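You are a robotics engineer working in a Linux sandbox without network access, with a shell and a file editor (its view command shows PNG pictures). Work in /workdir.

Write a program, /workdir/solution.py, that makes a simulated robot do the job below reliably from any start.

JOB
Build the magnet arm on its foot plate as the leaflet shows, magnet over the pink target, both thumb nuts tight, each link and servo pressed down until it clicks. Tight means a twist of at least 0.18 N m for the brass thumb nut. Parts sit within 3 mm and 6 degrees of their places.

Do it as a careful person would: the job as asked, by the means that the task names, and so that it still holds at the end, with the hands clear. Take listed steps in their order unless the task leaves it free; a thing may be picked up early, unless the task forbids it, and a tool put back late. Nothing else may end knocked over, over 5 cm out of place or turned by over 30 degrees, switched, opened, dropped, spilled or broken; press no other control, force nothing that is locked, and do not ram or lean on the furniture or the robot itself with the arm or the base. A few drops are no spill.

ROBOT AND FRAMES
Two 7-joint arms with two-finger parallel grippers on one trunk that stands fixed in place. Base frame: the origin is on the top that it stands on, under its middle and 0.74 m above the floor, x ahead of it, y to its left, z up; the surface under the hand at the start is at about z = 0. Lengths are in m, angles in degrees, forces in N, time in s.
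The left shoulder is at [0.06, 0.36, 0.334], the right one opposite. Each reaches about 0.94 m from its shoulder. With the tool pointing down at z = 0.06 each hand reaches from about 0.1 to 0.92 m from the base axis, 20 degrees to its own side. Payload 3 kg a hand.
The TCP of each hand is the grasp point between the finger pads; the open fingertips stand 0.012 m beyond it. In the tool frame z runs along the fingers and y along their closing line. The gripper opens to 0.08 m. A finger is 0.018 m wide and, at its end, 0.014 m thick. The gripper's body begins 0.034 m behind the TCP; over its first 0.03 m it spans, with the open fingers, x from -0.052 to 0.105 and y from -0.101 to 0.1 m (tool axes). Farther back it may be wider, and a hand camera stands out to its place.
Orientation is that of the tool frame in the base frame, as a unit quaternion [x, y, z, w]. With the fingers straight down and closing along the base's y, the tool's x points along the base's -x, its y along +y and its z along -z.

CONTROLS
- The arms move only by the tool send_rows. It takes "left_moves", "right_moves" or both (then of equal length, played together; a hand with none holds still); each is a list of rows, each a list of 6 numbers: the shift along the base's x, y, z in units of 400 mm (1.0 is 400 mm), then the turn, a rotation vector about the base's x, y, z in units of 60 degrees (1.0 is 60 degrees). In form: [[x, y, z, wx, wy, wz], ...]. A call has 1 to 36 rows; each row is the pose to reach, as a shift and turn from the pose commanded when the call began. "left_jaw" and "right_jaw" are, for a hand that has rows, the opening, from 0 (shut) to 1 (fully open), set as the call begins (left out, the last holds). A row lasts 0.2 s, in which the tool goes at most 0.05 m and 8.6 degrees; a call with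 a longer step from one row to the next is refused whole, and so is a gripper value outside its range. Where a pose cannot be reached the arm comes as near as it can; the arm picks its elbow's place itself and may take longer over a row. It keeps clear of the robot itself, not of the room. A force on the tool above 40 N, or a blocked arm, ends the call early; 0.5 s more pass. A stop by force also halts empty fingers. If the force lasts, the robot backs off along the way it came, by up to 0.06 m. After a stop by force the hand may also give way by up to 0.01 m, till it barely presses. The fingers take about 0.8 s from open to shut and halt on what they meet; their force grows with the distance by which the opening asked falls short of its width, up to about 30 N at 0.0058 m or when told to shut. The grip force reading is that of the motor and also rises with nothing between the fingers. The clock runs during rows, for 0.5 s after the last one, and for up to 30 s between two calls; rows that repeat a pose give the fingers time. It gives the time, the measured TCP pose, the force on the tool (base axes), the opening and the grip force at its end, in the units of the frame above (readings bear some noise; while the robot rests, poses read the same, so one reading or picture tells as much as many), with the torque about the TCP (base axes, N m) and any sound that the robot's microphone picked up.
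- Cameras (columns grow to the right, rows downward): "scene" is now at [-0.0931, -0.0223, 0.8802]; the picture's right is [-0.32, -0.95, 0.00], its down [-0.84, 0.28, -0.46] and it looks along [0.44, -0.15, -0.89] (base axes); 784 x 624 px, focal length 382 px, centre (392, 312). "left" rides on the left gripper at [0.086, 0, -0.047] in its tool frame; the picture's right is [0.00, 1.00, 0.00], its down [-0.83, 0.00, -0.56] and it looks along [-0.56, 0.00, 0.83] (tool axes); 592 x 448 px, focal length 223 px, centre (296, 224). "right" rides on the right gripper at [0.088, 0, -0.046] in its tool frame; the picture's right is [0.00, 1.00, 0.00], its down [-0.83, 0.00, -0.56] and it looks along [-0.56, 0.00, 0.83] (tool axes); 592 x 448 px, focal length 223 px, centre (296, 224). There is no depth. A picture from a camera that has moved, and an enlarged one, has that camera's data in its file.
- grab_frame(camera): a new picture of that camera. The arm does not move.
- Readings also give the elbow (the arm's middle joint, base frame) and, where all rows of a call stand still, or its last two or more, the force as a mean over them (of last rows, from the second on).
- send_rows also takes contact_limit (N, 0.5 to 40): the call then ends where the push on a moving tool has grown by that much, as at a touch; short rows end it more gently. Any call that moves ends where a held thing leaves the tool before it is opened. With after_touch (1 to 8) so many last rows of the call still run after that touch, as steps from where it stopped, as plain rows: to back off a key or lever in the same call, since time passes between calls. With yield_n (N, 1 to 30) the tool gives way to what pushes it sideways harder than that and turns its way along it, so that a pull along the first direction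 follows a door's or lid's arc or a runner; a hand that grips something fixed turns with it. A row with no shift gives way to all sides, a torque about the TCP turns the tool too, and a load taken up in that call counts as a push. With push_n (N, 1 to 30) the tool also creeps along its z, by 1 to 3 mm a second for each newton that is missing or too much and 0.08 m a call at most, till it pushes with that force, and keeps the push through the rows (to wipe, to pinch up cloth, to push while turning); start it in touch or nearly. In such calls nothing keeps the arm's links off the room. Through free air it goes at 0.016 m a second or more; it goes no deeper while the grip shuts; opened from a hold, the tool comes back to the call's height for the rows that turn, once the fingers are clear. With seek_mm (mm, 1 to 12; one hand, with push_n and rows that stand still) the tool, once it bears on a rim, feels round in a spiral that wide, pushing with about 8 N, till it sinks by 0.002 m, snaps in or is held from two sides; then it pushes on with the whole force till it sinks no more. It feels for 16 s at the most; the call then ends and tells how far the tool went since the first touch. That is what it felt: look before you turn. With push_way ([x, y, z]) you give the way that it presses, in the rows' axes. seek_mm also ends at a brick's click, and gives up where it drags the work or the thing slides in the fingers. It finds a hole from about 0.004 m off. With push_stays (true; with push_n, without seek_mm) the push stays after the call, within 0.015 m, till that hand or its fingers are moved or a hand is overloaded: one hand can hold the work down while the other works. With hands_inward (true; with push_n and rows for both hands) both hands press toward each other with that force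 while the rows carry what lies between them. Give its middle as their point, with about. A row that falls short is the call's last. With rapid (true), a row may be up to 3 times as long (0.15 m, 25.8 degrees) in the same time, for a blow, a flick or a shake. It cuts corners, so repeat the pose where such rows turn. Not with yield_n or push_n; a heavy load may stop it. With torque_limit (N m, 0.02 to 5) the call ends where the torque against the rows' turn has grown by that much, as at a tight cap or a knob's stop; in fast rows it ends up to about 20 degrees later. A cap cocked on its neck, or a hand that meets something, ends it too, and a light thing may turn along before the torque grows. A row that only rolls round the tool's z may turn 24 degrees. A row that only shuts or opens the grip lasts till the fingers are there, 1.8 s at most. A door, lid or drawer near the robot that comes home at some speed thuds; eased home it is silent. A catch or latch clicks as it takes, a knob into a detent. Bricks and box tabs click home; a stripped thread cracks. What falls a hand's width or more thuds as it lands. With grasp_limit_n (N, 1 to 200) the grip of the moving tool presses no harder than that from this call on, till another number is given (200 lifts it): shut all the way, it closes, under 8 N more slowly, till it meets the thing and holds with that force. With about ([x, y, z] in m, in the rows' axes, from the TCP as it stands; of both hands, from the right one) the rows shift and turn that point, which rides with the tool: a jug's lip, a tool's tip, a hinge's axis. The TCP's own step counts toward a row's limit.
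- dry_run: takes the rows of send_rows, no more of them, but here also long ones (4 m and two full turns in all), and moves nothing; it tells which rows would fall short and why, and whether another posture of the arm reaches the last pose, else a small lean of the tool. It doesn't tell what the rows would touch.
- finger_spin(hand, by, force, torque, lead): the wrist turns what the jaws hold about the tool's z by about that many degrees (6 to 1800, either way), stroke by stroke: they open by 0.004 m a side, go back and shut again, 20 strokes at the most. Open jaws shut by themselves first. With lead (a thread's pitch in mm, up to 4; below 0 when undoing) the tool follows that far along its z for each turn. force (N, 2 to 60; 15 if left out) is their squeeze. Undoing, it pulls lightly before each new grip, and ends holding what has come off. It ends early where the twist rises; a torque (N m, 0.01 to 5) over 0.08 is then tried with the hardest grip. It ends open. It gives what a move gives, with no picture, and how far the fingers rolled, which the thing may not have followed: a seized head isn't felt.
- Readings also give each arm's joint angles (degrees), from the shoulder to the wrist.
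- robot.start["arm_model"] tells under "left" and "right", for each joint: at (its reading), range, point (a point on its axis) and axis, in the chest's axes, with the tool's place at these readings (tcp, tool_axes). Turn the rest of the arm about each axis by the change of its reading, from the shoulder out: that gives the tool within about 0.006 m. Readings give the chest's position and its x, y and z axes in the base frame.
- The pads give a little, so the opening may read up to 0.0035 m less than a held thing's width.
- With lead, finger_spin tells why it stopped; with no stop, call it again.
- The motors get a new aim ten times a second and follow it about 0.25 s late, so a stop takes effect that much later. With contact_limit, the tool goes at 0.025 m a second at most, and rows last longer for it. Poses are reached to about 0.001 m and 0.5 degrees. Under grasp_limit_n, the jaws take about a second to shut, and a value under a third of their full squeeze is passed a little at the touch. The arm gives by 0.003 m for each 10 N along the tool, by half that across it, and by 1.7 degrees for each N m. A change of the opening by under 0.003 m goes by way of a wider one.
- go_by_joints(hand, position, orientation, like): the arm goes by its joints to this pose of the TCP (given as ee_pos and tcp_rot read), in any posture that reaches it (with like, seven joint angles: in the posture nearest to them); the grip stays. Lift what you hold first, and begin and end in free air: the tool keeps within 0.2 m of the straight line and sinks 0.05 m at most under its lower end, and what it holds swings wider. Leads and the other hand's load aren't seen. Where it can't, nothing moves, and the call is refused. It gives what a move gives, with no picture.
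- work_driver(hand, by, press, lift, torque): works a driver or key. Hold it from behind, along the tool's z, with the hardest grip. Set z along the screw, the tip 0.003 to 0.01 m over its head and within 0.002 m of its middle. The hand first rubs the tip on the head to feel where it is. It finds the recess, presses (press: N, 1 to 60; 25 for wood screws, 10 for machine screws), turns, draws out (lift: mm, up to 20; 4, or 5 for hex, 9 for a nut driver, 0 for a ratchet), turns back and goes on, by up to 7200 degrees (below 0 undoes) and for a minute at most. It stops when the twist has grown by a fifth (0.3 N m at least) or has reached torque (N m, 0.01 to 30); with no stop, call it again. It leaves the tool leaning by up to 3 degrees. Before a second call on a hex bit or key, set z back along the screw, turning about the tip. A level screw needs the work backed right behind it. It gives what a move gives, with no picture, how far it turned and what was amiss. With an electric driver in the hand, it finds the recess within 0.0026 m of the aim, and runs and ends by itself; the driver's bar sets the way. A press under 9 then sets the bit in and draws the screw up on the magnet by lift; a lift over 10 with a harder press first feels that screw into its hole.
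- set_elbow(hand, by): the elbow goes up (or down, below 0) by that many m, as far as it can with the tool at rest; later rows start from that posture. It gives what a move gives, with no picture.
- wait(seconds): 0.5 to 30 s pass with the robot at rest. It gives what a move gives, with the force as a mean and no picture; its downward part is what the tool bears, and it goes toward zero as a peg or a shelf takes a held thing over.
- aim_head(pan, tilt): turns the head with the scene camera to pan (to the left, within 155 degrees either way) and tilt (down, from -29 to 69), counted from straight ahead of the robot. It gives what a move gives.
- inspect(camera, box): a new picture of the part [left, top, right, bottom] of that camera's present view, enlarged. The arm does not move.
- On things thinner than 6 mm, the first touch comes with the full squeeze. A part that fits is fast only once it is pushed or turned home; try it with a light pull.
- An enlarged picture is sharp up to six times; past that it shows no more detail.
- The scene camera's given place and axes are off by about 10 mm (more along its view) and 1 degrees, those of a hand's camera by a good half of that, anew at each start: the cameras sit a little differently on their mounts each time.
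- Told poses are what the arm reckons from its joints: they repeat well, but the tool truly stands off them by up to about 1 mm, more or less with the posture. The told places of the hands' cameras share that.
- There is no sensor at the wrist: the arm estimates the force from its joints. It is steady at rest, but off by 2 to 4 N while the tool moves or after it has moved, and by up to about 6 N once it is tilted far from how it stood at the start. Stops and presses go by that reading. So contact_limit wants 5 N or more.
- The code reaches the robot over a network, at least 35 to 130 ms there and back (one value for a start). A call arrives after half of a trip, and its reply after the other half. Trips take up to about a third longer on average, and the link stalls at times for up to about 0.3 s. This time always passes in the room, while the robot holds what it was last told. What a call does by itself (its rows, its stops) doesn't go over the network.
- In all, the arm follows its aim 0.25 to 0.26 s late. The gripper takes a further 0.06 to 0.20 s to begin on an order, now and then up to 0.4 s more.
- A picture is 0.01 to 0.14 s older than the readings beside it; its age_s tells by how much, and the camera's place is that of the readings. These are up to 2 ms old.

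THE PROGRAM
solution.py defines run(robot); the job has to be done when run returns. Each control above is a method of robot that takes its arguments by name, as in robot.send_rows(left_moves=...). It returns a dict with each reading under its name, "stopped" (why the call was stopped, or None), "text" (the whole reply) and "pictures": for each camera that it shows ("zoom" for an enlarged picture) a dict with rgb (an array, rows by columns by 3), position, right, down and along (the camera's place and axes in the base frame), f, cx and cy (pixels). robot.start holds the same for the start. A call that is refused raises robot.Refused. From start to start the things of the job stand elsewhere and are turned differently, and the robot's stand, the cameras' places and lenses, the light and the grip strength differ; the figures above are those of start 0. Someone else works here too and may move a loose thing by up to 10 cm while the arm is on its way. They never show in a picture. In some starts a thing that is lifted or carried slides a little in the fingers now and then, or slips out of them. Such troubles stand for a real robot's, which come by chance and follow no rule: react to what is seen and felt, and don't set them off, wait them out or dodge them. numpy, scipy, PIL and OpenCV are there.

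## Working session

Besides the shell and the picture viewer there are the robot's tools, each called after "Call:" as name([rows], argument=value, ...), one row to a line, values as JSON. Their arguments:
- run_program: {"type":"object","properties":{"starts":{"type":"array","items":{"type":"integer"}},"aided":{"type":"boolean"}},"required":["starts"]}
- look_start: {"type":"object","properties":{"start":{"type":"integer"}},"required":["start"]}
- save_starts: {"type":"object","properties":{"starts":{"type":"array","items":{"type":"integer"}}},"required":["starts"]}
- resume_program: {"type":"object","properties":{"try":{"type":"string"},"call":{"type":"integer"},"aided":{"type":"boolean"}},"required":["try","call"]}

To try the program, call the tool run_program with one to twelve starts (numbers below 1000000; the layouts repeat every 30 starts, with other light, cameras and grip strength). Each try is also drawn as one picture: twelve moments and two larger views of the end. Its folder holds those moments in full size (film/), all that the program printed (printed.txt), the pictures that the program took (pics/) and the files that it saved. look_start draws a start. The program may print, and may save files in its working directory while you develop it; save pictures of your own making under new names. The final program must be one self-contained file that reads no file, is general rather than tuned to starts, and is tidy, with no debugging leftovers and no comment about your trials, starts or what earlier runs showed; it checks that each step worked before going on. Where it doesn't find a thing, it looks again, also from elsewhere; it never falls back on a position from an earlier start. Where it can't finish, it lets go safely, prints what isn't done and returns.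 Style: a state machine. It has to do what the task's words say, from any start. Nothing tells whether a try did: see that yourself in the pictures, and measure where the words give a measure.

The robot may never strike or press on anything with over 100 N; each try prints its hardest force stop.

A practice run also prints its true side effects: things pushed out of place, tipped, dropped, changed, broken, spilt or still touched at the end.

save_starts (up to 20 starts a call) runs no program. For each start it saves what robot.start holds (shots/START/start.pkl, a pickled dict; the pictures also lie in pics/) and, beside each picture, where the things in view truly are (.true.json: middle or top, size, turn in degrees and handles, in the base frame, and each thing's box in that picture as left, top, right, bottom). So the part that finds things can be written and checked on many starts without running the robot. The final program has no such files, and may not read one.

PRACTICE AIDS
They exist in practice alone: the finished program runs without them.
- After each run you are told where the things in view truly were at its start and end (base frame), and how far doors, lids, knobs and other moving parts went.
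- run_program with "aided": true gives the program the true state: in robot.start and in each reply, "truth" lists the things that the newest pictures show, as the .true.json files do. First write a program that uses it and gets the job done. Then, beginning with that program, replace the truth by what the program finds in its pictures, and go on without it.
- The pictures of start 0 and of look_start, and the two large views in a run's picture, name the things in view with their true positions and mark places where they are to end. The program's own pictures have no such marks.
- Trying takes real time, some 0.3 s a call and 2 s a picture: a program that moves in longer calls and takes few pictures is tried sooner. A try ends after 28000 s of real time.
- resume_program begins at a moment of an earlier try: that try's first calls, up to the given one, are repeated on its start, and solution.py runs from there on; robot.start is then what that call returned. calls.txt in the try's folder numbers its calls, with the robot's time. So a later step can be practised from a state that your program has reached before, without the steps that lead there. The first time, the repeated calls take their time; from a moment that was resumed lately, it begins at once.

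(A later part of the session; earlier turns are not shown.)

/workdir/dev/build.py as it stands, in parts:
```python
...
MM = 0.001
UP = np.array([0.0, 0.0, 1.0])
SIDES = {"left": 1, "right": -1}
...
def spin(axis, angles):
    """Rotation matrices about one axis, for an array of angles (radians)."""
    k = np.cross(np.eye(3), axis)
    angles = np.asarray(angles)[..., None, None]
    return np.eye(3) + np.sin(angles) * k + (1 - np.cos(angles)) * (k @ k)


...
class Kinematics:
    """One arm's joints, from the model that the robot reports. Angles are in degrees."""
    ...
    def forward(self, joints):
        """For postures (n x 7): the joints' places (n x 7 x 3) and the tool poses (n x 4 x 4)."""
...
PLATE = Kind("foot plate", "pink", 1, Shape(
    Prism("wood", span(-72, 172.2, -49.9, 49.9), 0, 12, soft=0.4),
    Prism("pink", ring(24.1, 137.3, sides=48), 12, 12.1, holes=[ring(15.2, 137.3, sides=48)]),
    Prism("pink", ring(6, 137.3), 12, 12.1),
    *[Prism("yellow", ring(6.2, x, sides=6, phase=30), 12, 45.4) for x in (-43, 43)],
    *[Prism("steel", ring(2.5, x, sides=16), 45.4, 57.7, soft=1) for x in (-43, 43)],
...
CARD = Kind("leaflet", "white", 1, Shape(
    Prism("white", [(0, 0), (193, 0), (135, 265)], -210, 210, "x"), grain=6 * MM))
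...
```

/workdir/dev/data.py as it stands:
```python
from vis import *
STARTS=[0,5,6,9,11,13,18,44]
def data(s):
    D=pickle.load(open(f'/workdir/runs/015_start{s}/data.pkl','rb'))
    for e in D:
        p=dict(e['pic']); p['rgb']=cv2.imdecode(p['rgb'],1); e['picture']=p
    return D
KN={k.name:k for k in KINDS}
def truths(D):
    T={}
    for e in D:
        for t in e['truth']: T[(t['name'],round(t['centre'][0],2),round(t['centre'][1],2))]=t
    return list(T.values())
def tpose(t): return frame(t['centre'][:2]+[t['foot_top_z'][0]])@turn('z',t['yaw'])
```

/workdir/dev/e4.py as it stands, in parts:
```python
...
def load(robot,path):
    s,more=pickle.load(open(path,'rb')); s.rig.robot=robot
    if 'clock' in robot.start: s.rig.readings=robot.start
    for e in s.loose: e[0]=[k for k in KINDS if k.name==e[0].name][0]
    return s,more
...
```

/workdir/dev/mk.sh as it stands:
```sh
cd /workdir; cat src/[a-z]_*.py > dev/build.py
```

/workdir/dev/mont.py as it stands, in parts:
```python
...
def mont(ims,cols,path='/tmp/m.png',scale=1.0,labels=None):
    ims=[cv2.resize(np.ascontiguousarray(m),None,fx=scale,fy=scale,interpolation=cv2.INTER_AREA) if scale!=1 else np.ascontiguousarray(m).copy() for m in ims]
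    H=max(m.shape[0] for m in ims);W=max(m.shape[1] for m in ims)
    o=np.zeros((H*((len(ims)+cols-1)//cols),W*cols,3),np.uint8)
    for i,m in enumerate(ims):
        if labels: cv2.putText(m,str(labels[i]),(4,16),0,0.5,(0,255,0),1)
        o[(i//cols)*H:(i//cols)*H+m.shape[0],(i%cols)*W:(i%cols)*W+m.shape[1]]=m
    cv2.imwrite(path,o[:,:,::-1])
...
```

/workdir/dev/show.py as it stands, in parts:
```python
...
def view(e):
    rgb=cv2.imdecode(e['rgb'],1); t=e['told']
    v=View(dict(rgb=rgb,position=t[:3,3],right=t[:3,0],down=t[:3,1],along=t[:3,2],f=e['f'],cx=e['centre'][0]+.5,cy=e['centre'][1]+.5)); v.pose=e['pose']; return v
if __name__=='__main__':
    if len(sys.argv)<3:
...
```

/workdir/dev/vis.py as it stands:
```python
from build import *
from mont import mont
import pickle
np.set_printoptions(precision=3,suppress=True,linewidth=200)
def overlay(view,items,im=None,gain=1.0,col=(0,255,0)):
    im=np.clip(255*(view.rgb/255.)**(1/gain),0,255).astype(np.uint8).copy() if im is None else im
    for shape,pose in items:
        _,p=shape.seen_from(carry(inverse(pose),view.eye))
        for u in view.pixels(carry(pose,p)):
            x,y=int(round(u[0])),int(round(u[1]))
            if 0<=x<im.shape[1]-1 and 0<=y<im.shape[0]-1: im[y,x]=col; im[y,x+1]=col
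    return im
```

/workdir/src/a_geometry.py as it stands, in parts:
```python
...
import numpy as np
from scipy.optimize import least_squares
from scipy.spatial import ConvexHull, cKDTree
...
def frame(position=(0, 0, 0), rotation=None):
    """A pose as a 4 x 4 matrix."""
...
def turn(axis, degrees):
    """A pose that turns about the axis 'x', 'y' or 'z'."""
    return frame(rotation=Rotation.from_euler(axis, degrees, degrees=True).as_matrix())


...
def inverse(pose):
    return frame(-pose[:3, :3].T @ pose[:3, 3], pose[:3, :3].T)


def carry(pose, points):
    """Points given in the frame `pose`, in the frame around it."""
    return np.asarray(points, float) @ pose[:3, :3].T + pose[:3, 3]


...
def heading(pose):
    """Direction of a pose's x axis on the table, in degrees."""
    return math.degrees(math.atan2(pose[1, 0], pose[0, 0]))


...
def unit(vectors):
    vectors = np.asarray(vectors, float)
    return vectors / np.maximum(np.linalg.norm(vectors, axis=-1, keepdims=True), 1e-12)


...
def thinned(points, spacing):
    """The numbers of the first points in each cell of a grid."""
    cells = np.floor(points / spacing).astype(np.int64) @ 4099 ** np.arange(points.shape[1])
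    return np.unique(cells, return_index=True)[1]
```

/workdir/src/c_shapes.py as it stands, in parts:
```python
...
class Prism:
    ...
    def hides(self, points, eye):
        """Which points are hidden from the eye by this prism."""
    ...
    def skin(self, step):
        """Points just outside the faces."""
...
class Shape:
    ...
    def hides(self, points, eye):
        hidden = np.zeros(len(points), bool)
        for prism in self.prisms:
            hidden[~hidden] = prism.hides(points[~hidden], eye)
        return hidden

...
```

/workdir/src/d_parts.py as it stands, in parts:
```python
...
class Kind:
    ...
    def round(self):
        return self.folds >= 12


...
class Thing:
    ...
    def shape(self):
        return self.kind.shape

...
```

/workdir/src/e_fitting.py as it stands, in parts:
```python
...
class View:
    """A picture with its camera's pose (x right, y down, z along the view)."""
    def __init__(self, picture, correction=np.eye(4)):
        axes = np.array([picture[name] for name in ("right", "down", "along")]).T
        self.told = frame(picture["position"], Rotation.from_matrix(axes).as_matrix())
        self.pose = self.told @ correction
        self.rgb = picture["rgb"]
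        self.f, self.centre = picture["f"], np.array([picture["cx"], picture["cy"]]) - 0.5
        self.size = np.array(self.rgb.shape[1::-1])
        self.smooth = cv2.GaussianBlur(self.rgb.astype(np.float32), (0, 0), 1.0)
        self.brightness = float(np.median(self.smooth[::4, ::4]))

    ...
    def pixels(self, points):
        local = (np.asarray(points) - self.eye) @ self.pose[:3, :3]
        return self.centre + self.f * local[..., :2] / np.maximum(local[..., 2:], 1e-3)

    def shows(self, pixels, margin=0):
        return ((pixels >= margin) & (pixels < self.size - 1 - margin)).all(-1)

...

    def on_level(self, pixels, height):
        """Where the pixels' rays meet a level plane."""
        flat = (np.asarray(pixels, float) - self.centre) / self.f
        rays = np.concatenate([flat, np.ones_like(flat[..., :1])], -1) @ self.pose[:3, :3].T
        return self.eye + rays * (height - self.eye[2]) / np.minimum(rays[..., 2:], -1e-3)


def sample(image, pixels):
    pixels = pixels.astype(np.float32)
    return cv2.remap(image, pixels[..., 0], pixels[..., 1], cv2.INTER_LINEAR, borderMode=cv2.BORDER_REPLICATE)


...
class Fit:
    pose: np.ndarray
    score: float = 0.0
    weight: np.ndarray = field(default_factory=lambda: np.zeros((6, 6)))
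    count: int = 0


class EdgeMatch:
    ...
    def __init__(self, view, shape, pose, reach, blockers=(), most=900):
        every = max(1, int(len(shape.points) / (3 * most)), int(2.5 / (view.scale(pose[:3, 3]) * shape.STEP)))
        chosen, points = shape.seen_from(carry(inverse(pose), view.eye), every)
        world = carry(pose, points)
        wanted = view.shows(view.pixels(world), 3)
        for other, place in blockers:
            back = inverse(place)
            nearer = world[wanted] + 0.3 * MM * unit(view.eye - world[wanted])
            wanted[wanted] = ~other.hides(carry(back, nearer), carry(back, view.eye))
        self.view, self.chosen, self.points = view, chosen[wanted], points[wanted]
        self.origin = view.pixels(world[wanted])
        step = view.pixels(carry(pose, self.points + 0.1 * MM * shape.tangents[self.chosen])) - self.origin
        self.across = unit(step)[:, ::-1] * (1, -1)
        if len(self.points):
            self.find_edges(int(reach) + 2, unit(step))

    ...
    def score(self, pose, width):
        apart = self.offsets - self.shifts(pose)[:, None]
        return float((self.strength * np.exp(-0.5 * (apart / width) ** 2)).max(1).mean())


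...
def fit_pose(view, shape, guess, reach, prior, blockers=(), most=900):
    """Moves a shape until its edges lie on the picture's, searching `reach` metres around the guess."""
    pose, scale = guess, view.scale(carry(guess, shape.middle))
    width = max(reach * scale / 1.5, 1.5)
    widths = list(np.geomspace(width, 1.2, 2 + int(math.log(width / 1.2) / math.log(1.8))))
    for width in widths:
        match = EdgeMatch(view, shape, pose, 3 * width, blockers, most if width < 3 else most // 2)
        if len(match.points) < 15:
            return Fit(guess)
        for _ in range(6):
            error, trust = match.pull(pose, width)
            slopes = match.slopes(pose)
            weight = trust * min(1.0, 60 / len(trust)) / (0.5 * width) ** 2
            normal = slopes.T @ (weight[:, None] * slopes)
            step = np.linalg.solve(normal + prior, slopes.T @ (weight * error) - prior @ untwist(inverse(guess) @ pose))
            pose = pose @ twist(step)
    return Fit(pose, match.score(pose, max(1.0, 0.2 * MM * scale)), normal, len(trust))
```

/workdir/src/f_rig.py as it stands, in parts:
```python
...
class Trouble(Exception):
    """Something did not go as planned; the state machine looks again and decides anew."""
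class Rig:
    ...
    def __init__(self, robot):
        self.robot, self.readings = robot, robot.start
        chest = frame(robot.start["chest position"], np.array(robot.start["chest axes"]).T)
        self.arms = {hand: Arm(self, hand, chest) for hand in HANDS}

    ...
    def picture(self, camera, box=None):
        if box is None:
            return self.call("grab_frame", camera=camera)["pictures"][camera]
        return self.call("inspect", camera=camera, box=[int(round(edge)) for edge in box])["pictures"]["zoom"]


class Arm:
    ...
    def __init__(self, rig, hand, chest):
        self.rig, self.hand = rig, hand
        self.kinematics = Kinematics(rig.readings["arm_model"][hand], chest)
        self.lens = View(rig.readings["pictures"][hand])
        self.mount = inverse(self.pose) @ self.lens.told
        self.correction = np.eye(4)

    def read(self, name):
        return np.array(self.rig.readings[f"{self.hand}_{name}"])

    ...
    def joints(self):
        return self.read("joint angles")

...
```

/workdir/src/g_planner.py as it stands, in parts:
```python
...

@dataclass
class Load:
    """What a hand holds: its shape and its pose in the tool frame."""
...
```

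```bash
cd /workdir && python3 - <<'E'
p='src/e_fitting.py'; s=open(p).read()
s=s.replace('''        self.told = frame(picture["position"], Rotation.from_matrix(axes).as_matrix())
''','''        self.told = frame(picture["position"], Rotation.from_matrix(axes).as_matrix())
''')
a=s.index('    def on_level('); b=s.index('def sample(')
s=s[:a].rstrip('\n')+'''

    def covered(self, things, spheres):
        """The pixels behind which some things and spheres (centre and radius) lie."""
        mask = np.zeros(self.rgb.shape[:2], np.uint8)
        outlines = [carry(thing.pose, prism.corners()) for thing in things for prism in thing.shape.prisms]
        globe = unit([way for way in np.ndindex(3, 3, 3) if way != (1, 1, 1)] - np.ones(3)) * 1.05
        for corners in outlines + [sphere[:3] + sphere[3] * globe for sphere in spheres]:
            if ((corners - self.eye) @ self.pose[:3, 2]).min() > 0.01:
                cv2.fillConvexPoly(mask, cv2.convexHull(np.round(self.pixels(corners)).astype(np.int32)), 1)
        return mask


'''+s[b:]
s=s.replace('''        for other, place in blockers:
            back = inverse(place)
            nearer = world[wanted] + 0.3 * MM * unit(view.eye - world[wanted])
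            wanted[wanted] = ~other.hides(carry(back, nearer), carry(back, view.eye))
''','''        wanted[wanted] = ~hidden_by(blockers, world[wanted], view.eye)
''')
s=s.replace('''@dataclass
class Fit:''','''def hidden_by(things, points, eye):
    points = points + 0.3 * MM * unit(eye - points)
    hidden = np.zeros(len(points), bool)
    for thing in things:
        back = inverse(thing.pose)
        hidden[~hidden] = thing.shape.hides(carry(back, points[~hidden]), carry(back, eye))
    return hidden


@dataclass
class Fit:
    """A fitted pose; the share of the shape's edges that the picture shows; how firmly they fix the pose."""''')
s=s.replace('''    count: int = 0
''','''    count: int = 0  #D
''').replace('''    return Fit(pose, match.score(pose, max(1.0, 0.2 * MM * scale)), normal, len(trust))''','''    return Fit(pose, match.score(pose, max(1.0, 0.2 * MM * scale)), normal, len(trust))''')
open(p,'w').write(s)
E
cat > src/h_finding.py <<'E'
# ---------------------------------------------------------------- finding things on the table

def ramp(values, zero, one):
    return np.clip((values - zero) / (one - zero), 0, 1)


def grown(mask, cells):
    disc = cv2.getStructuringElement(cv2.MORPH_ELLIPSE, (2 * cells + 1,) * 2)
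    return cv2.dilate(mask.astype(np.uint8), disc) > 0


class Ground:
    """A picture laid flat on the table: log brightness, redness and yellowness for each cell."""

    CELL = 2 * MM
    X, Y = np.arange(-0.06, 0.8, CELL), np.arange(-0.95, 0.9, CELL)
    PLACES = np.stack(np.broadcast_arrays(X[:, None], Y, 0.0), -1)

    def __init__(self, view, robot_spheres):
        self.view, self.pixels = view, view.pixels(self.PLACES)
        self.seen = view.shows(self.pixels) & ~self.behind((), robot_spheres)
        red, green, blue = np.moveaxis(np.log(sample(view.smooth, self.pixels) + 4), -1, 0)
        self.tone = np.stack([green, red - green, green - blue], -1)
        self.free = self.odd = self.likeness = None

    def behind(self, things, spheres=()):
        return sample(self.view.covered(things, spheres), self.pixels) > 0

    def flat(self, points):
        """Where the rays through some points meet the table."""
        eye = self.view.eye
        return eye[:2] + (points[..., :2] - eye[:2]) * eye[2] / np.maximum(eye[2] - points[..., 2:], 0.01)

    def cells(self, points):
        cells = np.round((self.flat(points) - self.PLACES[0, 0, :2]) / self.CELL).astype(int)
        return np.clip(cells[..., 0], 0, len(self.X) - 1), np.clip(cells[..., 1], 0, len(self.Y) - 1)

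    def step(self, axis, near, far):
        """How much the tone changes across each cell, between the two bands `near` to `far` metres from it."""
        kernel = np.zeros(2 * round(far / self.CELL) + 1, np.float32)
        count = round((far - near) / self.CELL)
        kernel[:count], kernel[-count:] = -1 / count, 1 / count
        tone = np.where(self.seen[..., None], self.tone, np.nan).astype(np.float32)
        return np.nan_to_num(cv2.sepFilter2D(tone, -1, *(np.ones(1), kernel)[::1 - 2 * axis]))

    def leaflets(self):
        """The leaflets, by their lower edges, where wood gives way to paper."""
        change = self.step(0, 0.002, 0.014)
        edge = ramp(-change[..., 2], 0, 0.1) + ramp(change[..., 0], -0.1, 0.2) * ramp(-change[..., 2], 0, 0.04)
        width = round((CARD.shape.high[0] - CARD.shape.low[0]) / self.CELL)
        fronts, found = np.flatnonzero((self.X > 0.4) & (self.X < 0.66)), []
        across = np.arange(-width // 2, width // 2)
        while True:
            best = (0.4, None)
            for yaw in np.arange(-15, 15.1, 1):
                kernel = np.zeros((width + 1, width + 1), np.float32)
                kernel[width // 2 - np.round(across * math.tan(math.radians(yaw))).astype(int), across + width // 2] = 1
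                votes = cv2.filter2D(edge, -1, kernel / width, borderType=cv2.BORDER_CONSTANT)[fronts]
                i, j = np.unravel_index(votes.argmax(), votes.shape)
                if votes[i, j] > best[0]:
                    best = (votes[i, j], Thing(CARD, frame(self.PLACES[fronts[i], j]) @ turn("z", yaw - 90)))
            if best[1] is None:
                return found
            found.append(best[1])
            best[1].score = best[0]  #D
            edge[grown(self.behind(found[-1:]), 10)] = 0

    def table_sides(self, middle, leaflets):
        """The table's right and left edge, where the wood's yellow ends on either side of `middle`."""
        change = self.step(1, 0.0, 0.02)[..., 2]
        rows = (self.X > 0.25) & (self.X < 0.7)
        change = np.where(grown(self.behind(leaflets), 14), 0, np.clip(change, -0.12, 0.12))[rows].mean(0)
        right, left = self.Y < middle - 0.25, self.Y > middle + 0.25
        return self.Y[right][change[right].argmax()], self.Y[left][change[left].argmin()]

    def read_paints(self, sides, known):
        """Compares each cell with the bare wood around it. `free` cells are table not hidden by known things."""
        table = (self.X[:, None] > -0.04) & (self.X[:, None] < 0.72) & (self.Y > sides[0]) & (self.Y < sides[1])
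        self.free = self.seen & table & ~grown(self.behind(known), 2)
        if self.free.sum() < 500:
            raise Trouble("the picture shows too little of the table")
        wood = np.median(self.tone[self.free], 0)
        for limits in ((0.9, 0.07, 0.1), (0.35, 0.04, 0.06), (0.2, 0.03, 0.035)):
            bare = (self.free & (np.abs(self.tone - wood) < limits).all(-1))[::5, ::5, None].astype(np.float32)
            sums = np.dstack([self.tone[::5, ::5] * bare, bare])
            sums = cv2.GaussianBlur(sums, (0, 0), 3.5) + 0.05 * cv2.GaussianBlur(sums, (0, 0), 12) + 1e-4 * sums.mean((0, 1))
            wood = cv2.resize(sums[..., :3] / sums[..., 3:], self.seen.shape[::-1])
        light, red, yellow = np.moveaxis(self.tone - wood, -1, 0)
        self.dev = self.tone - wood  #D
        pale = ramp(-0.6 * red - yellow, 0.04, 0.12) * ramp(-red, 0.5, 0.3) * ramp(red, 0.15, 0.05)
        black = ramp(-light, 0.45, 0.8) * ramp(np.abs(red), 0.5, 0.3) * ramp(yellow, 0.5, 0.25)
        glare = ramp(light, 0.05, 0.2) * ramp(-red, 0.05, 0.1) * ramp(yellow, -0.08, 0.0)
        paints = {
            "black": black,
            "grey": pale * ramp(-light, 1.1, 0.7),
            "white": pale,
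            "steel": np.maximum(np.maximum(pale, black), ramp(light, 0.15, 0.3)),
            "red": ramp(red, 0.15, 0.45),
            "pink": ramp(red, 0.08, 0.25) * ramp(-yellow, 0.1, 0.25),
            "blue": ramp(-red, 0.25, 0.5) * ramp(-yellow, 0.2, 0.45),
            "yellow": np.maximum(ramp(yellow, 0.12, 0.4) * ramp(np.abs(red), 0.55, 0.35), glare),
        }
        self.odd = np.maximum(np.max(list(paints.values()), 0), ramp(-red, 0.2, 0.4)) > 0.6
        paints["wood"] = (0.55 + 0.25 * ramp(yellow, 0.0, 0.06)) * ~self.odd
        self.likeness = {paint: np.where(self.seen, 2 * value - 1, 0).astype(np.float32)
                         for paint, value in paints.items()}

    def patches(self, kind):
        """The cells of each patch of a kind's paint that could be a thing of that kind, likeliest first."""
        count, labels, boxes, _ = cv2.connectedComponentsWithStats((self.likeness[kind.paint] > 0).astype(np.uint8))
        area = (kind.shape.paints == kind.paint).sum() / 4
        free = np.bincount(labels[self.free], minlength=count)
        misfit = np.abs(np.log(np.maximum(free, 1) / area))
        wanted = (free > 0.3 * boxes[:, 4]) & (free > 0.15 * area) & (boxes[:, 4] < 6000)
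        return [self.PLACES[labels == k] for k in np.argsort(misfit) if k and wanted[k]]

    def silhouette(self, shape, pose):
        """The skin points of a shape that the camera sees, about 3 mm apart, and their paints."""
        points = carry(pose, shape.skin)
        order = np.argsort(-points[:, 2])
        front = order[thinned(self.flat(points[order]), 3 * MM)]
        return points[front], shape.paints[front]

    def agreement(self, points, paints):
        """How well the cells behind painted points (... x n x 3) match their paints, from -1 to 1."""
        rows, columns = self.cells(points)
        total = weights = 0.0
        for paint in set(paints):
            chosen = paints == paint
            weight = math.sqrt(chosen.sum()) * (0.3 if paint == "wood" else 1)
            total = total + weight * self.likeness[paint][rows[..., chosen], columns[..., chosen]].mean(-1)
            weights += weight
        return total / weights

    def guesses(self, kind, rest, patch):
        """For each heading of a resting thing: how well it can be laid over a patch, and the pose for that."""
        patch = patch[thinned(patch, max(2.9 * MM, math.sqrt(len(patch) / 250) * self.CELL))]
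        eye, whole = self.view.eye, 360 / kind.folds if rest[2, 2] ** 2 > 0.999 else 360
        own = carry(rest, kind.shape.skin[kind.shape.paints == kind.paint].mean(0))
        start = eye + (patch.mean(0) - eye) * (1 - own[2] / eye[2])
        for yaw in np.arange(0, whole, whole / math.ceil(math.radians(whole) * kind.shape.radius / (8 * MM))):
            pose = frame(start * (1, 1, 0)) @ turn("z", yaw) @ frame(-own * (1, 1, 0)) @ rest
            points, paints = self.silhouette(kind.shape, pose)
            main = points[paints == kind.paint]
            if len(main) < 3:
                continue
            key = main[np.linalg.norm(self.flat(main) - self.flat(main).mean(0), axis=1).argmin()]
            shifts = (eye + (patch - eye) * (1 - key[2] / eye[2]) - key) * (1, 1, 0)
            some = np.concatenate([np.flatnonzero(paints == paint)[::1 + (paints == paint).sum() // 120]
                                   for paint in set(paints)])
            values = self.agreement(points[some] + shifts[:, None], paints[some])
            best = values > values.max() - 0.03
            middle = np.linalg.norm(shifts[best] - shifts[best].mean(0), axis=1).argmin()
            yield values.max(), frame(shifts[best][middle]) @ pose


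E
cat > src/g_space.py <<'E'
# ---------------------------------------------------------------- keeping clear of things

def spheres(points, radius):
    return np.c_[points, np.full(len(points), radius)]


def rod(a, b, radius):
    return spheres(np.linspace(a, b, 2 + int(math.dist(a, b) / (0.6 * radius))), radius)


MAST = np.r_[rod((0, 0, 0), (0, 0, 0.06), 0.047), rod((-0.03, 0, 0.1), (0.04, 0, 0.1), 0.04),
             rod((0, 0, 0.1), (-0.07, 0, 0.75), 0.028)]


def arm_foot(kinematics):
    foot = kinematics.shoulder * (1, 1, 0)
    return np.r_[rod(foot - (0.04, 0, 0), foot + 0.06 * UP, 0.088), rod(foot, kinematics.shoulder, 0.07)]


def arm_links(kinematics, joints):
    (shoulder, _, upper, elbow, wrist, _, flange), tool = (result[0] for result in kinematics.forward(joints))
    sideways = 0.065 * unit(spin(UP, math.radians(joints[0] - kinematics.zero[0])) @ kinematics.axis[1])
    return np.r_[rod(shoulder - sideways, shoulder + sideways, 0.066), rod(shoulder, upper, 0.07),
                 rod(upper, elbow, 0.075), rod(elbow, wrist, 0.07), rod(wrist, flange, 0.06),
                 rod(flange, carry(tool, (0, 0, -0.1)), 0.055)]


E
rm src/g_planner.py; cd dev; sh mk.sh
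cat > f1.py <<'E'
from data import *
import time
ST0=pickle.load(open('/workdir/shots/0/start.pkl','rb'))
chest=frame(ST0["chest position"], np.array(ST0["chest axes"]).T)
KIN={h:Kinematics(ST0['arm_model'][h],chest) for h in SIDES}
def body(e): return np.concatenate([MAST]+[np.r_[arm_foot(KIN[h]),arm_links(KIN[h],e['joints'][h])] for h in SIDES])
def gimg(g): 
    return np.ascontiguousarray(sample(g.view.rgb,g.pixels)[::-1,::-1])
if __name__=='__main__':
  ims=[]
  for s in STARTS:
    D=data(s); e=D[0]; v=View(e['picture']); t=time.time(); g=Ground(v,body(e)); t1=time.time(); L=g.leaflets(); t2=time.time(); sd=g.table_sides(0,L)
    print(s,[(carry(l.pose,[0,.0965,0])[:2],round(heading(l.pose)),round(l.score,2)) for l in L],[(t['centre'][:2],t['yaw']) for t in truths(D) if 'leaflet' in t['name']],np.round(sd,3),round(t1-t,2),round(t2-t1,2))
    g.read_paints(sd,L); 
    P=[max(g.guesses(PLATE,np.eye(4),p),key=lambda x:x[0]) for p in g.patches(PLATE)]; print('   ',[(round(a,2),p[:2,3],round(heading(p))) for a,p in P],round(time.time()-t2,2))
    im=gimg(g); im[~g.free[::-1,::-1]]//=2; im[(g.odd&g.free)[::-1,::-1]]=(255,0,255); ims.append(im[60:,60:-60])
  mont(ims,2,labels=STARTS)
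E
python3 f1.py
```

```text
Traceback (most recent call last):
  File "/workdir/dev/f1.py", line 1, in <module>
    from data import *
  File "/workdir/dev/data.py", line 8, in <module>
    KN={k.name:k for k in KINDS}
                          ^^^^^
NameError: name 'KINDS' is not defined
```

View /tmp/m.png

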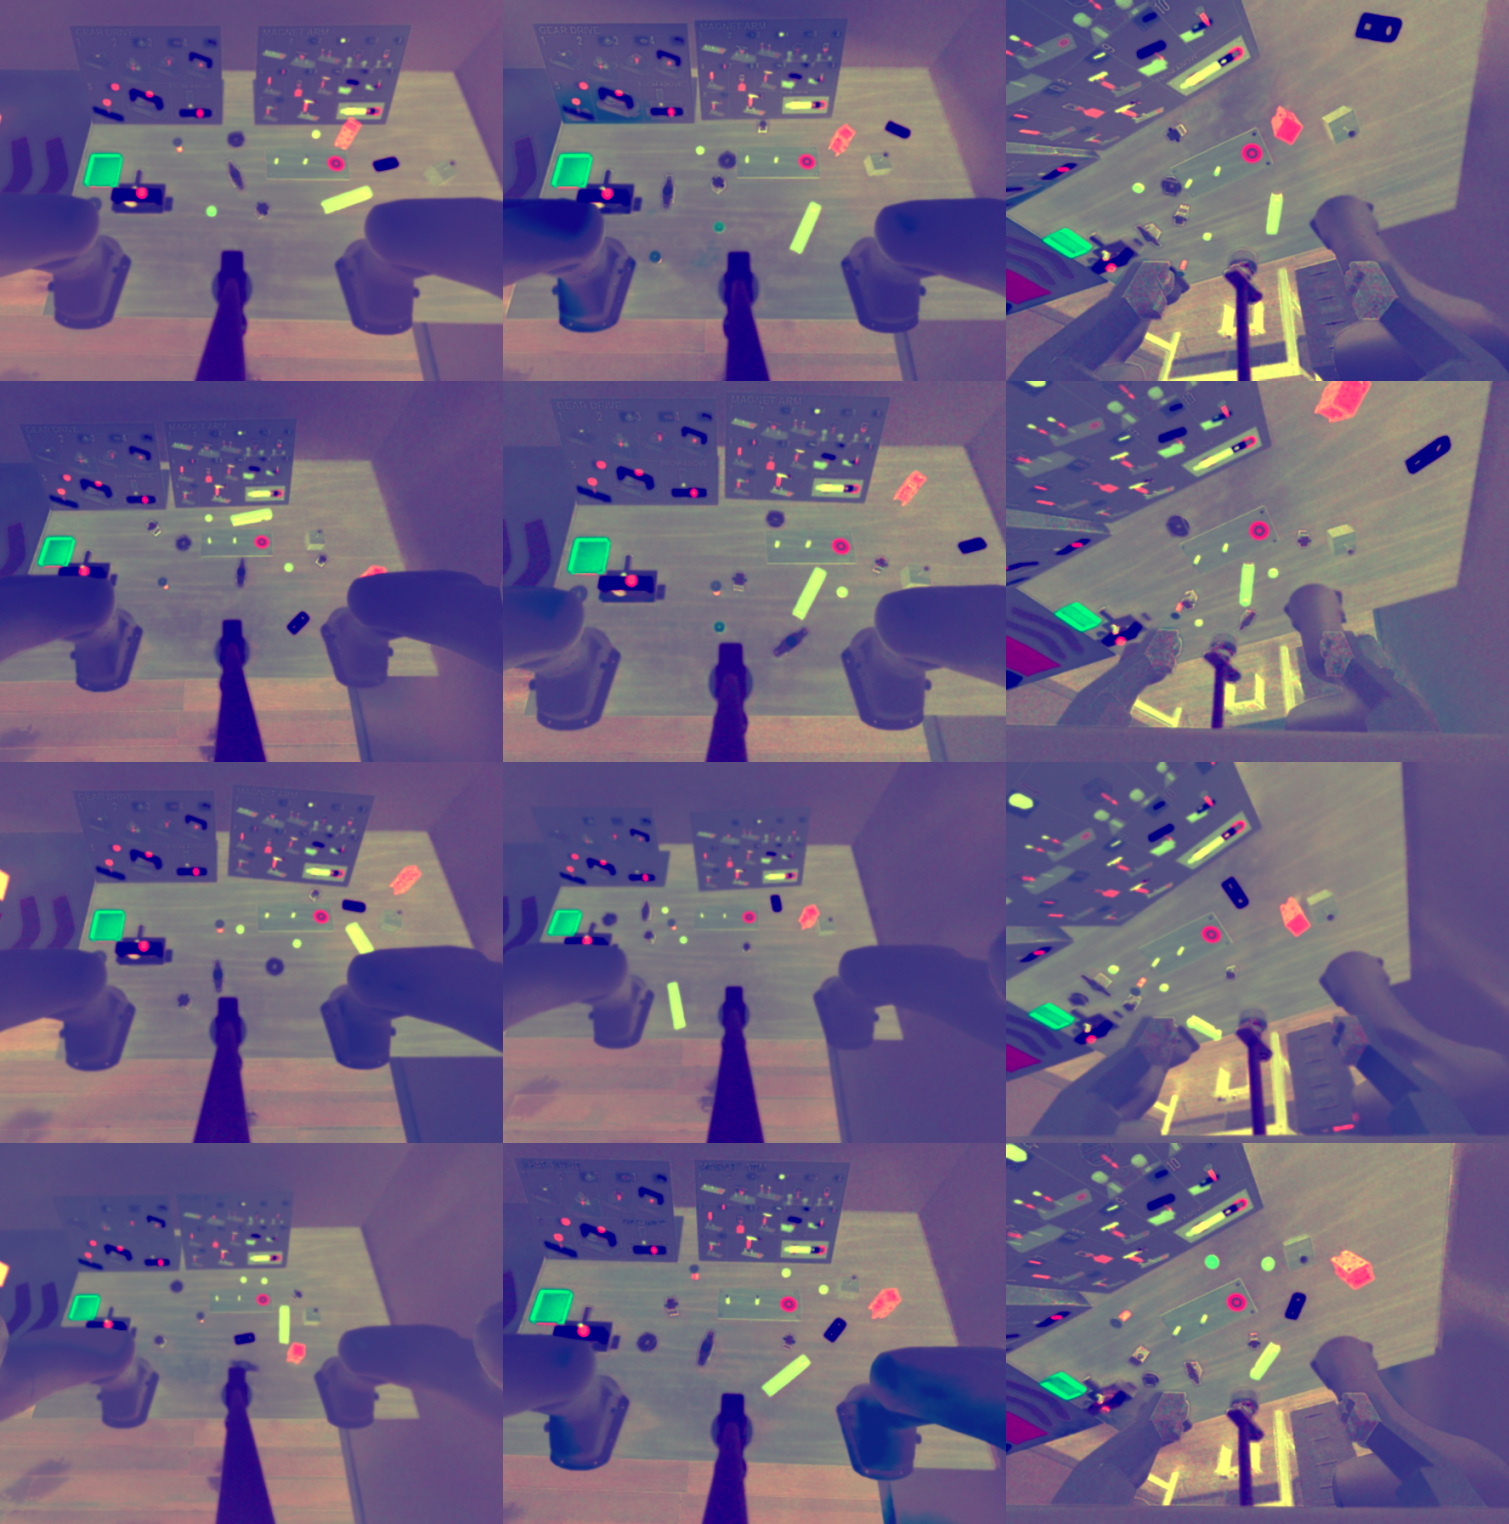

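```bash
cd /workdir/dev && sed -i 's/KN={k.name:k for k in KINDS}/KINDS=list(dict.fromkeys(s.kind for s in STEPS[1:])); KN={k.name:k for k in KINDS}/' data.py && sed -i 's/for hand in HANDS/for hand in SIDES/' ../src/f_rig.py && sh mk.sh && python3 f1.py
```

```text
Traceback (most recent call last):
  File "/workdir/dev/f1.py", line 12, in <module>
    D=data(s); e=D[0]; v=View(e['picture']); t=time.time(); g=Ground(v,body(e)); t1=time.time(); L=g.leaflets(); t2=time.time(); sd=g.table_sides(0,L)
                                                                                                   ~~~~~~~~~~^^
  File "/workdir/dev/build.py", line 881, in leaflets
    change = self.step(0, 0.002, 0.014)
  File "/workdir/dev/build.py", line 877, in step
    return np.nan_to_num(cv2.sepFilter2D(tone, -1, *(np.ones(1), kernel)[::1 - 2 * axis]))
                         ~~~~~~~~~~~~~~~^^^^^^^^^^^^^^^^^^^^^^^^^^^^^^^^^^^^^^^^^^^^^^^^^
cv2.error: OpenCV(4.12.0) /io/opencv/modules/imgproc/src/filter.dispatch.cpp:1581: error: (-215:Assertion failed) kernelX.type() == kernelY.type() && (kernelX.cols == 1 || kernelX.rows == 1) && (kernelY.cols == 1 || kernelY.rows == 1) in function 'sepFilter2D'
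```

```bash
cd /workdir && python3 - <<'E'
p='src/h_finding.py'; s=open(p).read()
s=s.replace('''        tone = np.where(self.seen[..., None], self.tone, np.nan).astype(np.float32)
        return np.nan_to_num(cv2.sepFilter2D(tone, -1, *(np.ones(1), kernel)[::1 - 2 * axis]))''','''        return np.nan_to_num(correlate1d(np.where(self.seen[..., None], self.tone, np.nan), kernel, axis))''')
s=s.replace("np.zeros(2 * round(far / self.CELL) + 1, np.float32)","np.zeros(2 * round(far / self.CELL) + 1)")
open(p,'w').write(s)
p='src/a_geometry.py'; s=open(p).read()
s=s.replace("from scipy.optimize","from scipy.ndimage import correlate1d\nfrom scipy.optimize")
open(p,'w').write(s)
E
cd dev; sh mk.sh && python3 f1.py
```

```text
0 [(array([ 0.583, -0.29 ]), -90, np.float32(1.88)), (array([0.585, 0.242]), -90, np.float32(1.88)), (array([0.496, 0.253]), -82, np.float32(0.74)), (array([ 0.552, -0.223]), -88, np.float32(0.46)), (array([0.629, 0.717]), -105, np.float32(0.41))] [([0.593, 0.25], -90.0), ([0.596, -0.276], -89.0)] [-0.792  0.464] 0.05 3.15
    [(np.float32(-0.15), array([0.173, 0.145]), 61), (np.float32(-0.15), array([ 0.2  , -0.376]), 27)] 1.34
5 [(array([0.587, 0.348]), -90, np.float32(1.99)), (array([ 0.608, -0.108]), -89, np.float32(1.87)), (array([0.496, 0.309]), -87, np.float32(0.65)), (array([ 0.546, -0.459]), -87, np.float32(0.42))] [([0.609, -0.092], -89.0), ([0.593, 0.35], -90.0)] [-0.7    0.842] 0.03 2.67
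    [(np.float32(-0.04), array([0.103, 0.37 ]), 0), (np.float32(-0.39), array([ 0.5  , -0.202]), -172)] 1.39
6 [(array([ 0.598, -0.001]), -88, np.float32(1.99)), (array([0.58 , 0.458]), -89, np.float32(1.75)), (array([0.558, 0.021]), -87, np.float32(0.79)), (array([0.495, 0.733]), -99, np.float32(0.52))] [([0.605, -0.004], -88.0)] [-0.57  0.81] 0.06 3.08
    [(np.float32(0.08), array([0.17 , 0.602]), -61), (np.float32(-0.15), array([ 0.496, -0.121]), 178)] 1.32
9 [(array([ 0.598, -0.189]), -92, np.float32(1.99)), (array([0.58 , 0.264]), -89, np.float32(1.8)), (array([0.495, 0.267]), -81, np.float32(0.58)), (array([0.607, 0.689]), -105, np.float32(0.41))] [([0.608, -0.195], -92.0), ([0.593, 0.25], -90.0)] [-0.77   0.478] 0.04 2.6
    [(np.float32(-0.17), array([0.176, 0.156]), 67), (np.float32(-0.17), array([ 0.214, -0.211]), -30)] 1.05
11 [(array([ 0.616, -0.21 ]), -96, np.float32(2.0)), (array([0.61 , 0.266]), -89, np.float32(1.98)), (array([0.51 , 0.265]), -87, np.float32(0.64)), (array([ 0.496, -0.243]), -86, np.float32(0.46)), (array([0.627, 0.679]), -105, np.float32(0.44))] [([0.595, -0.221], -97.0), ([0.593, 0.25], -90.0)] [-0.768  0.476] 0.05 3.09
    [(np.float32(-0.22), array([ 0.268, -0.413]), 47), (np.float32(-0.14), array([0.162, 0.341]), -34)] 1.05
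13 [(array([ 0.612, -0.071]), -86, np.float32(1.97)), (array([0.621, 0.514]), -90, np.float32(1.85)), (array([0.496, 0.541]), -94, np.float32(0.62)), (array([0.495, 0.118]), -101, np.float32(0.46))] [([0.588, -0.059], -86.0)] [-0.544  0.472] 0.04 2.53
    [(np.float32(-0.62), array([ 0.527, -0.289]), -175)] 0.43
18 [(array([ 0.616, -0.018]), -89, np.float32(1.89)), (array([0.602, 0.438]), -89, np.float32(1.66)), (array([0.5  , 0.423]), -86, np.float32(0.67)), (array([ 0.568, -0.065]), -93, np.float32(0.44))] [([0.602, -0.001], -89.0), ([0.593, 0.45], -90.0)] [-0.6    0.788] 0.05 2.45
    [(np.float32(-0.08), array([0.305, 0.575]), -111), (np.float32(-0.05), array([0.324, 0.585]), -118)] 0.71
44 [(array([ 0.604, -0.107]), -92, np.float32(2.0)), (array([0.61, 0.4 ]), -91, np.float32(1.99)), (array([0.508, 0.426]), -89, np.float32(0.64)), (array([ 0.57 , -0.008]), -89, np.float32(0.49)), (array([ 0.494, -0.387]), -104, np.float32(0.45))] [([0.603, -0.088], -90.0)] [-0.65   0.788] 0.05 3.53
    [(np.float32(-0.06), array([0.308, 0.577]), -111), (np.float32(-0.15), array([ 0.497, -0.175]), 168)] 1.4
```

View /tmp/m.png

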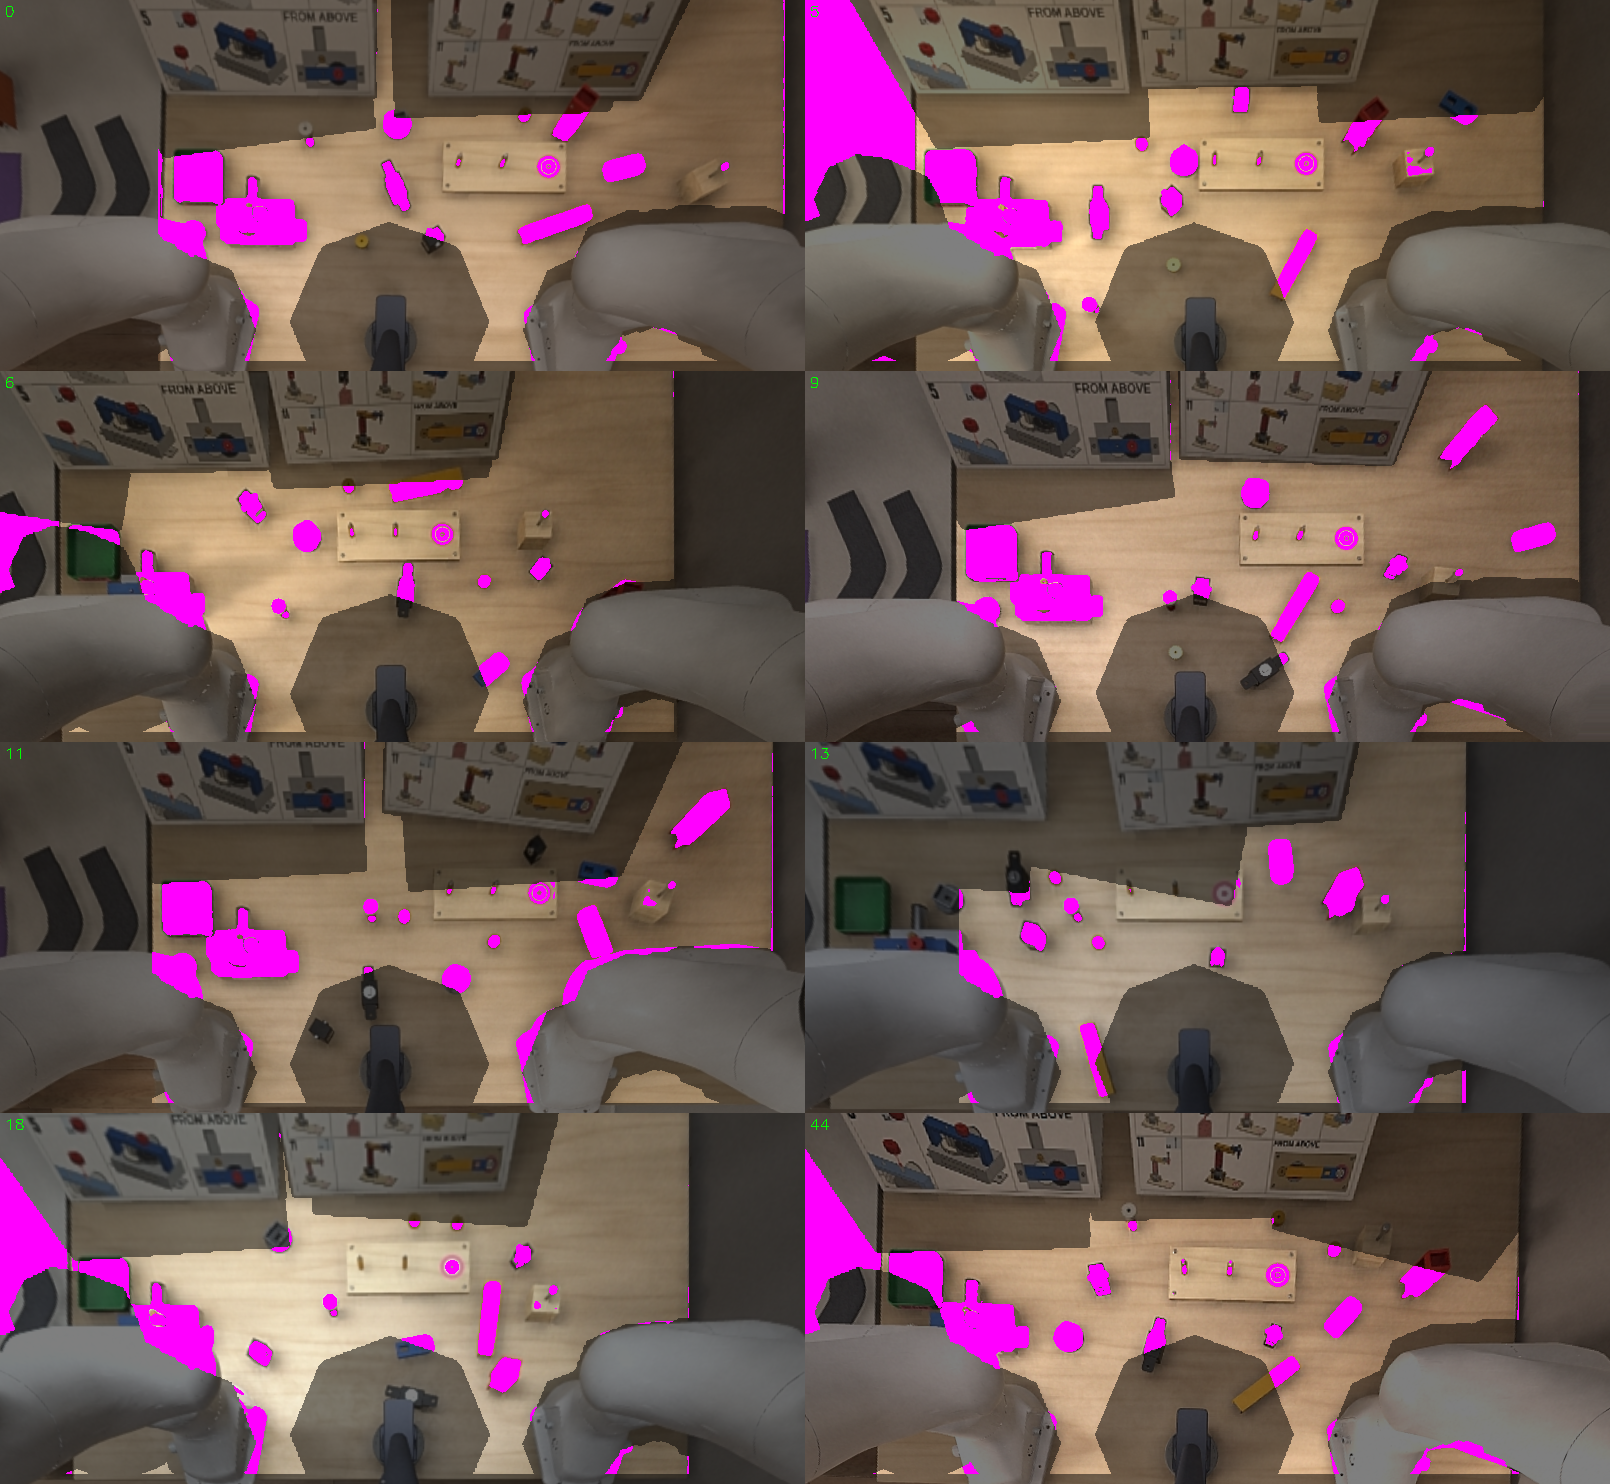

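```bash
cd /workdir/dev && cat > a.py <<'E'
from f1 import *
D=data(5)
for i,pts in ((5,[(335,385),(326,440),(312,525),(303,525),(323,525),(338,352),(338,368)]),(12,[(1130-770,437),(1135-770,580),(1125-770,580),(1145-770,580),(1110-770,410),(1158-770,460),(1132-770,382)])):
    v=View(D[i]['picture'])
    for p in pts:
        u=(np.array(p)/1.3-v.centre)/v.f; d=v.pose[:3,:3]@np.r_[u,1]; t=-v.eye[1]/d[1]; print(i,p,v.eye+t*d)
E
python3 a.py
```

```text
5 (335, 385) [0.042 0.    0.08 ]
5 (326, 440) [0.046 0.    0.192]
5 (312, 525) [0.049 0.    0.306]
5 (303, 525) [-0.005  0.     0.292]
5 (323, 525) [0.103 0.    0.321]
5 (338, 352) [ 0.015  0.    -0.032]
5 (338, 368) [0.042 0.    0.037]
12 (360, 437) [-0.004  0.     0.117]
12 (365, 580) [-0.05   0.     0.326]
12 (355, 580) [-0.018  0.     0.332]
12 (375, 580) [-0.086  0.     0.32 ]
12 (340, 410) [0.083 0.    0.106]
12 (388, 460) [-0.146  0.     0.103]
12 (362, 382) [ 0.005  0.    -0.017]
```

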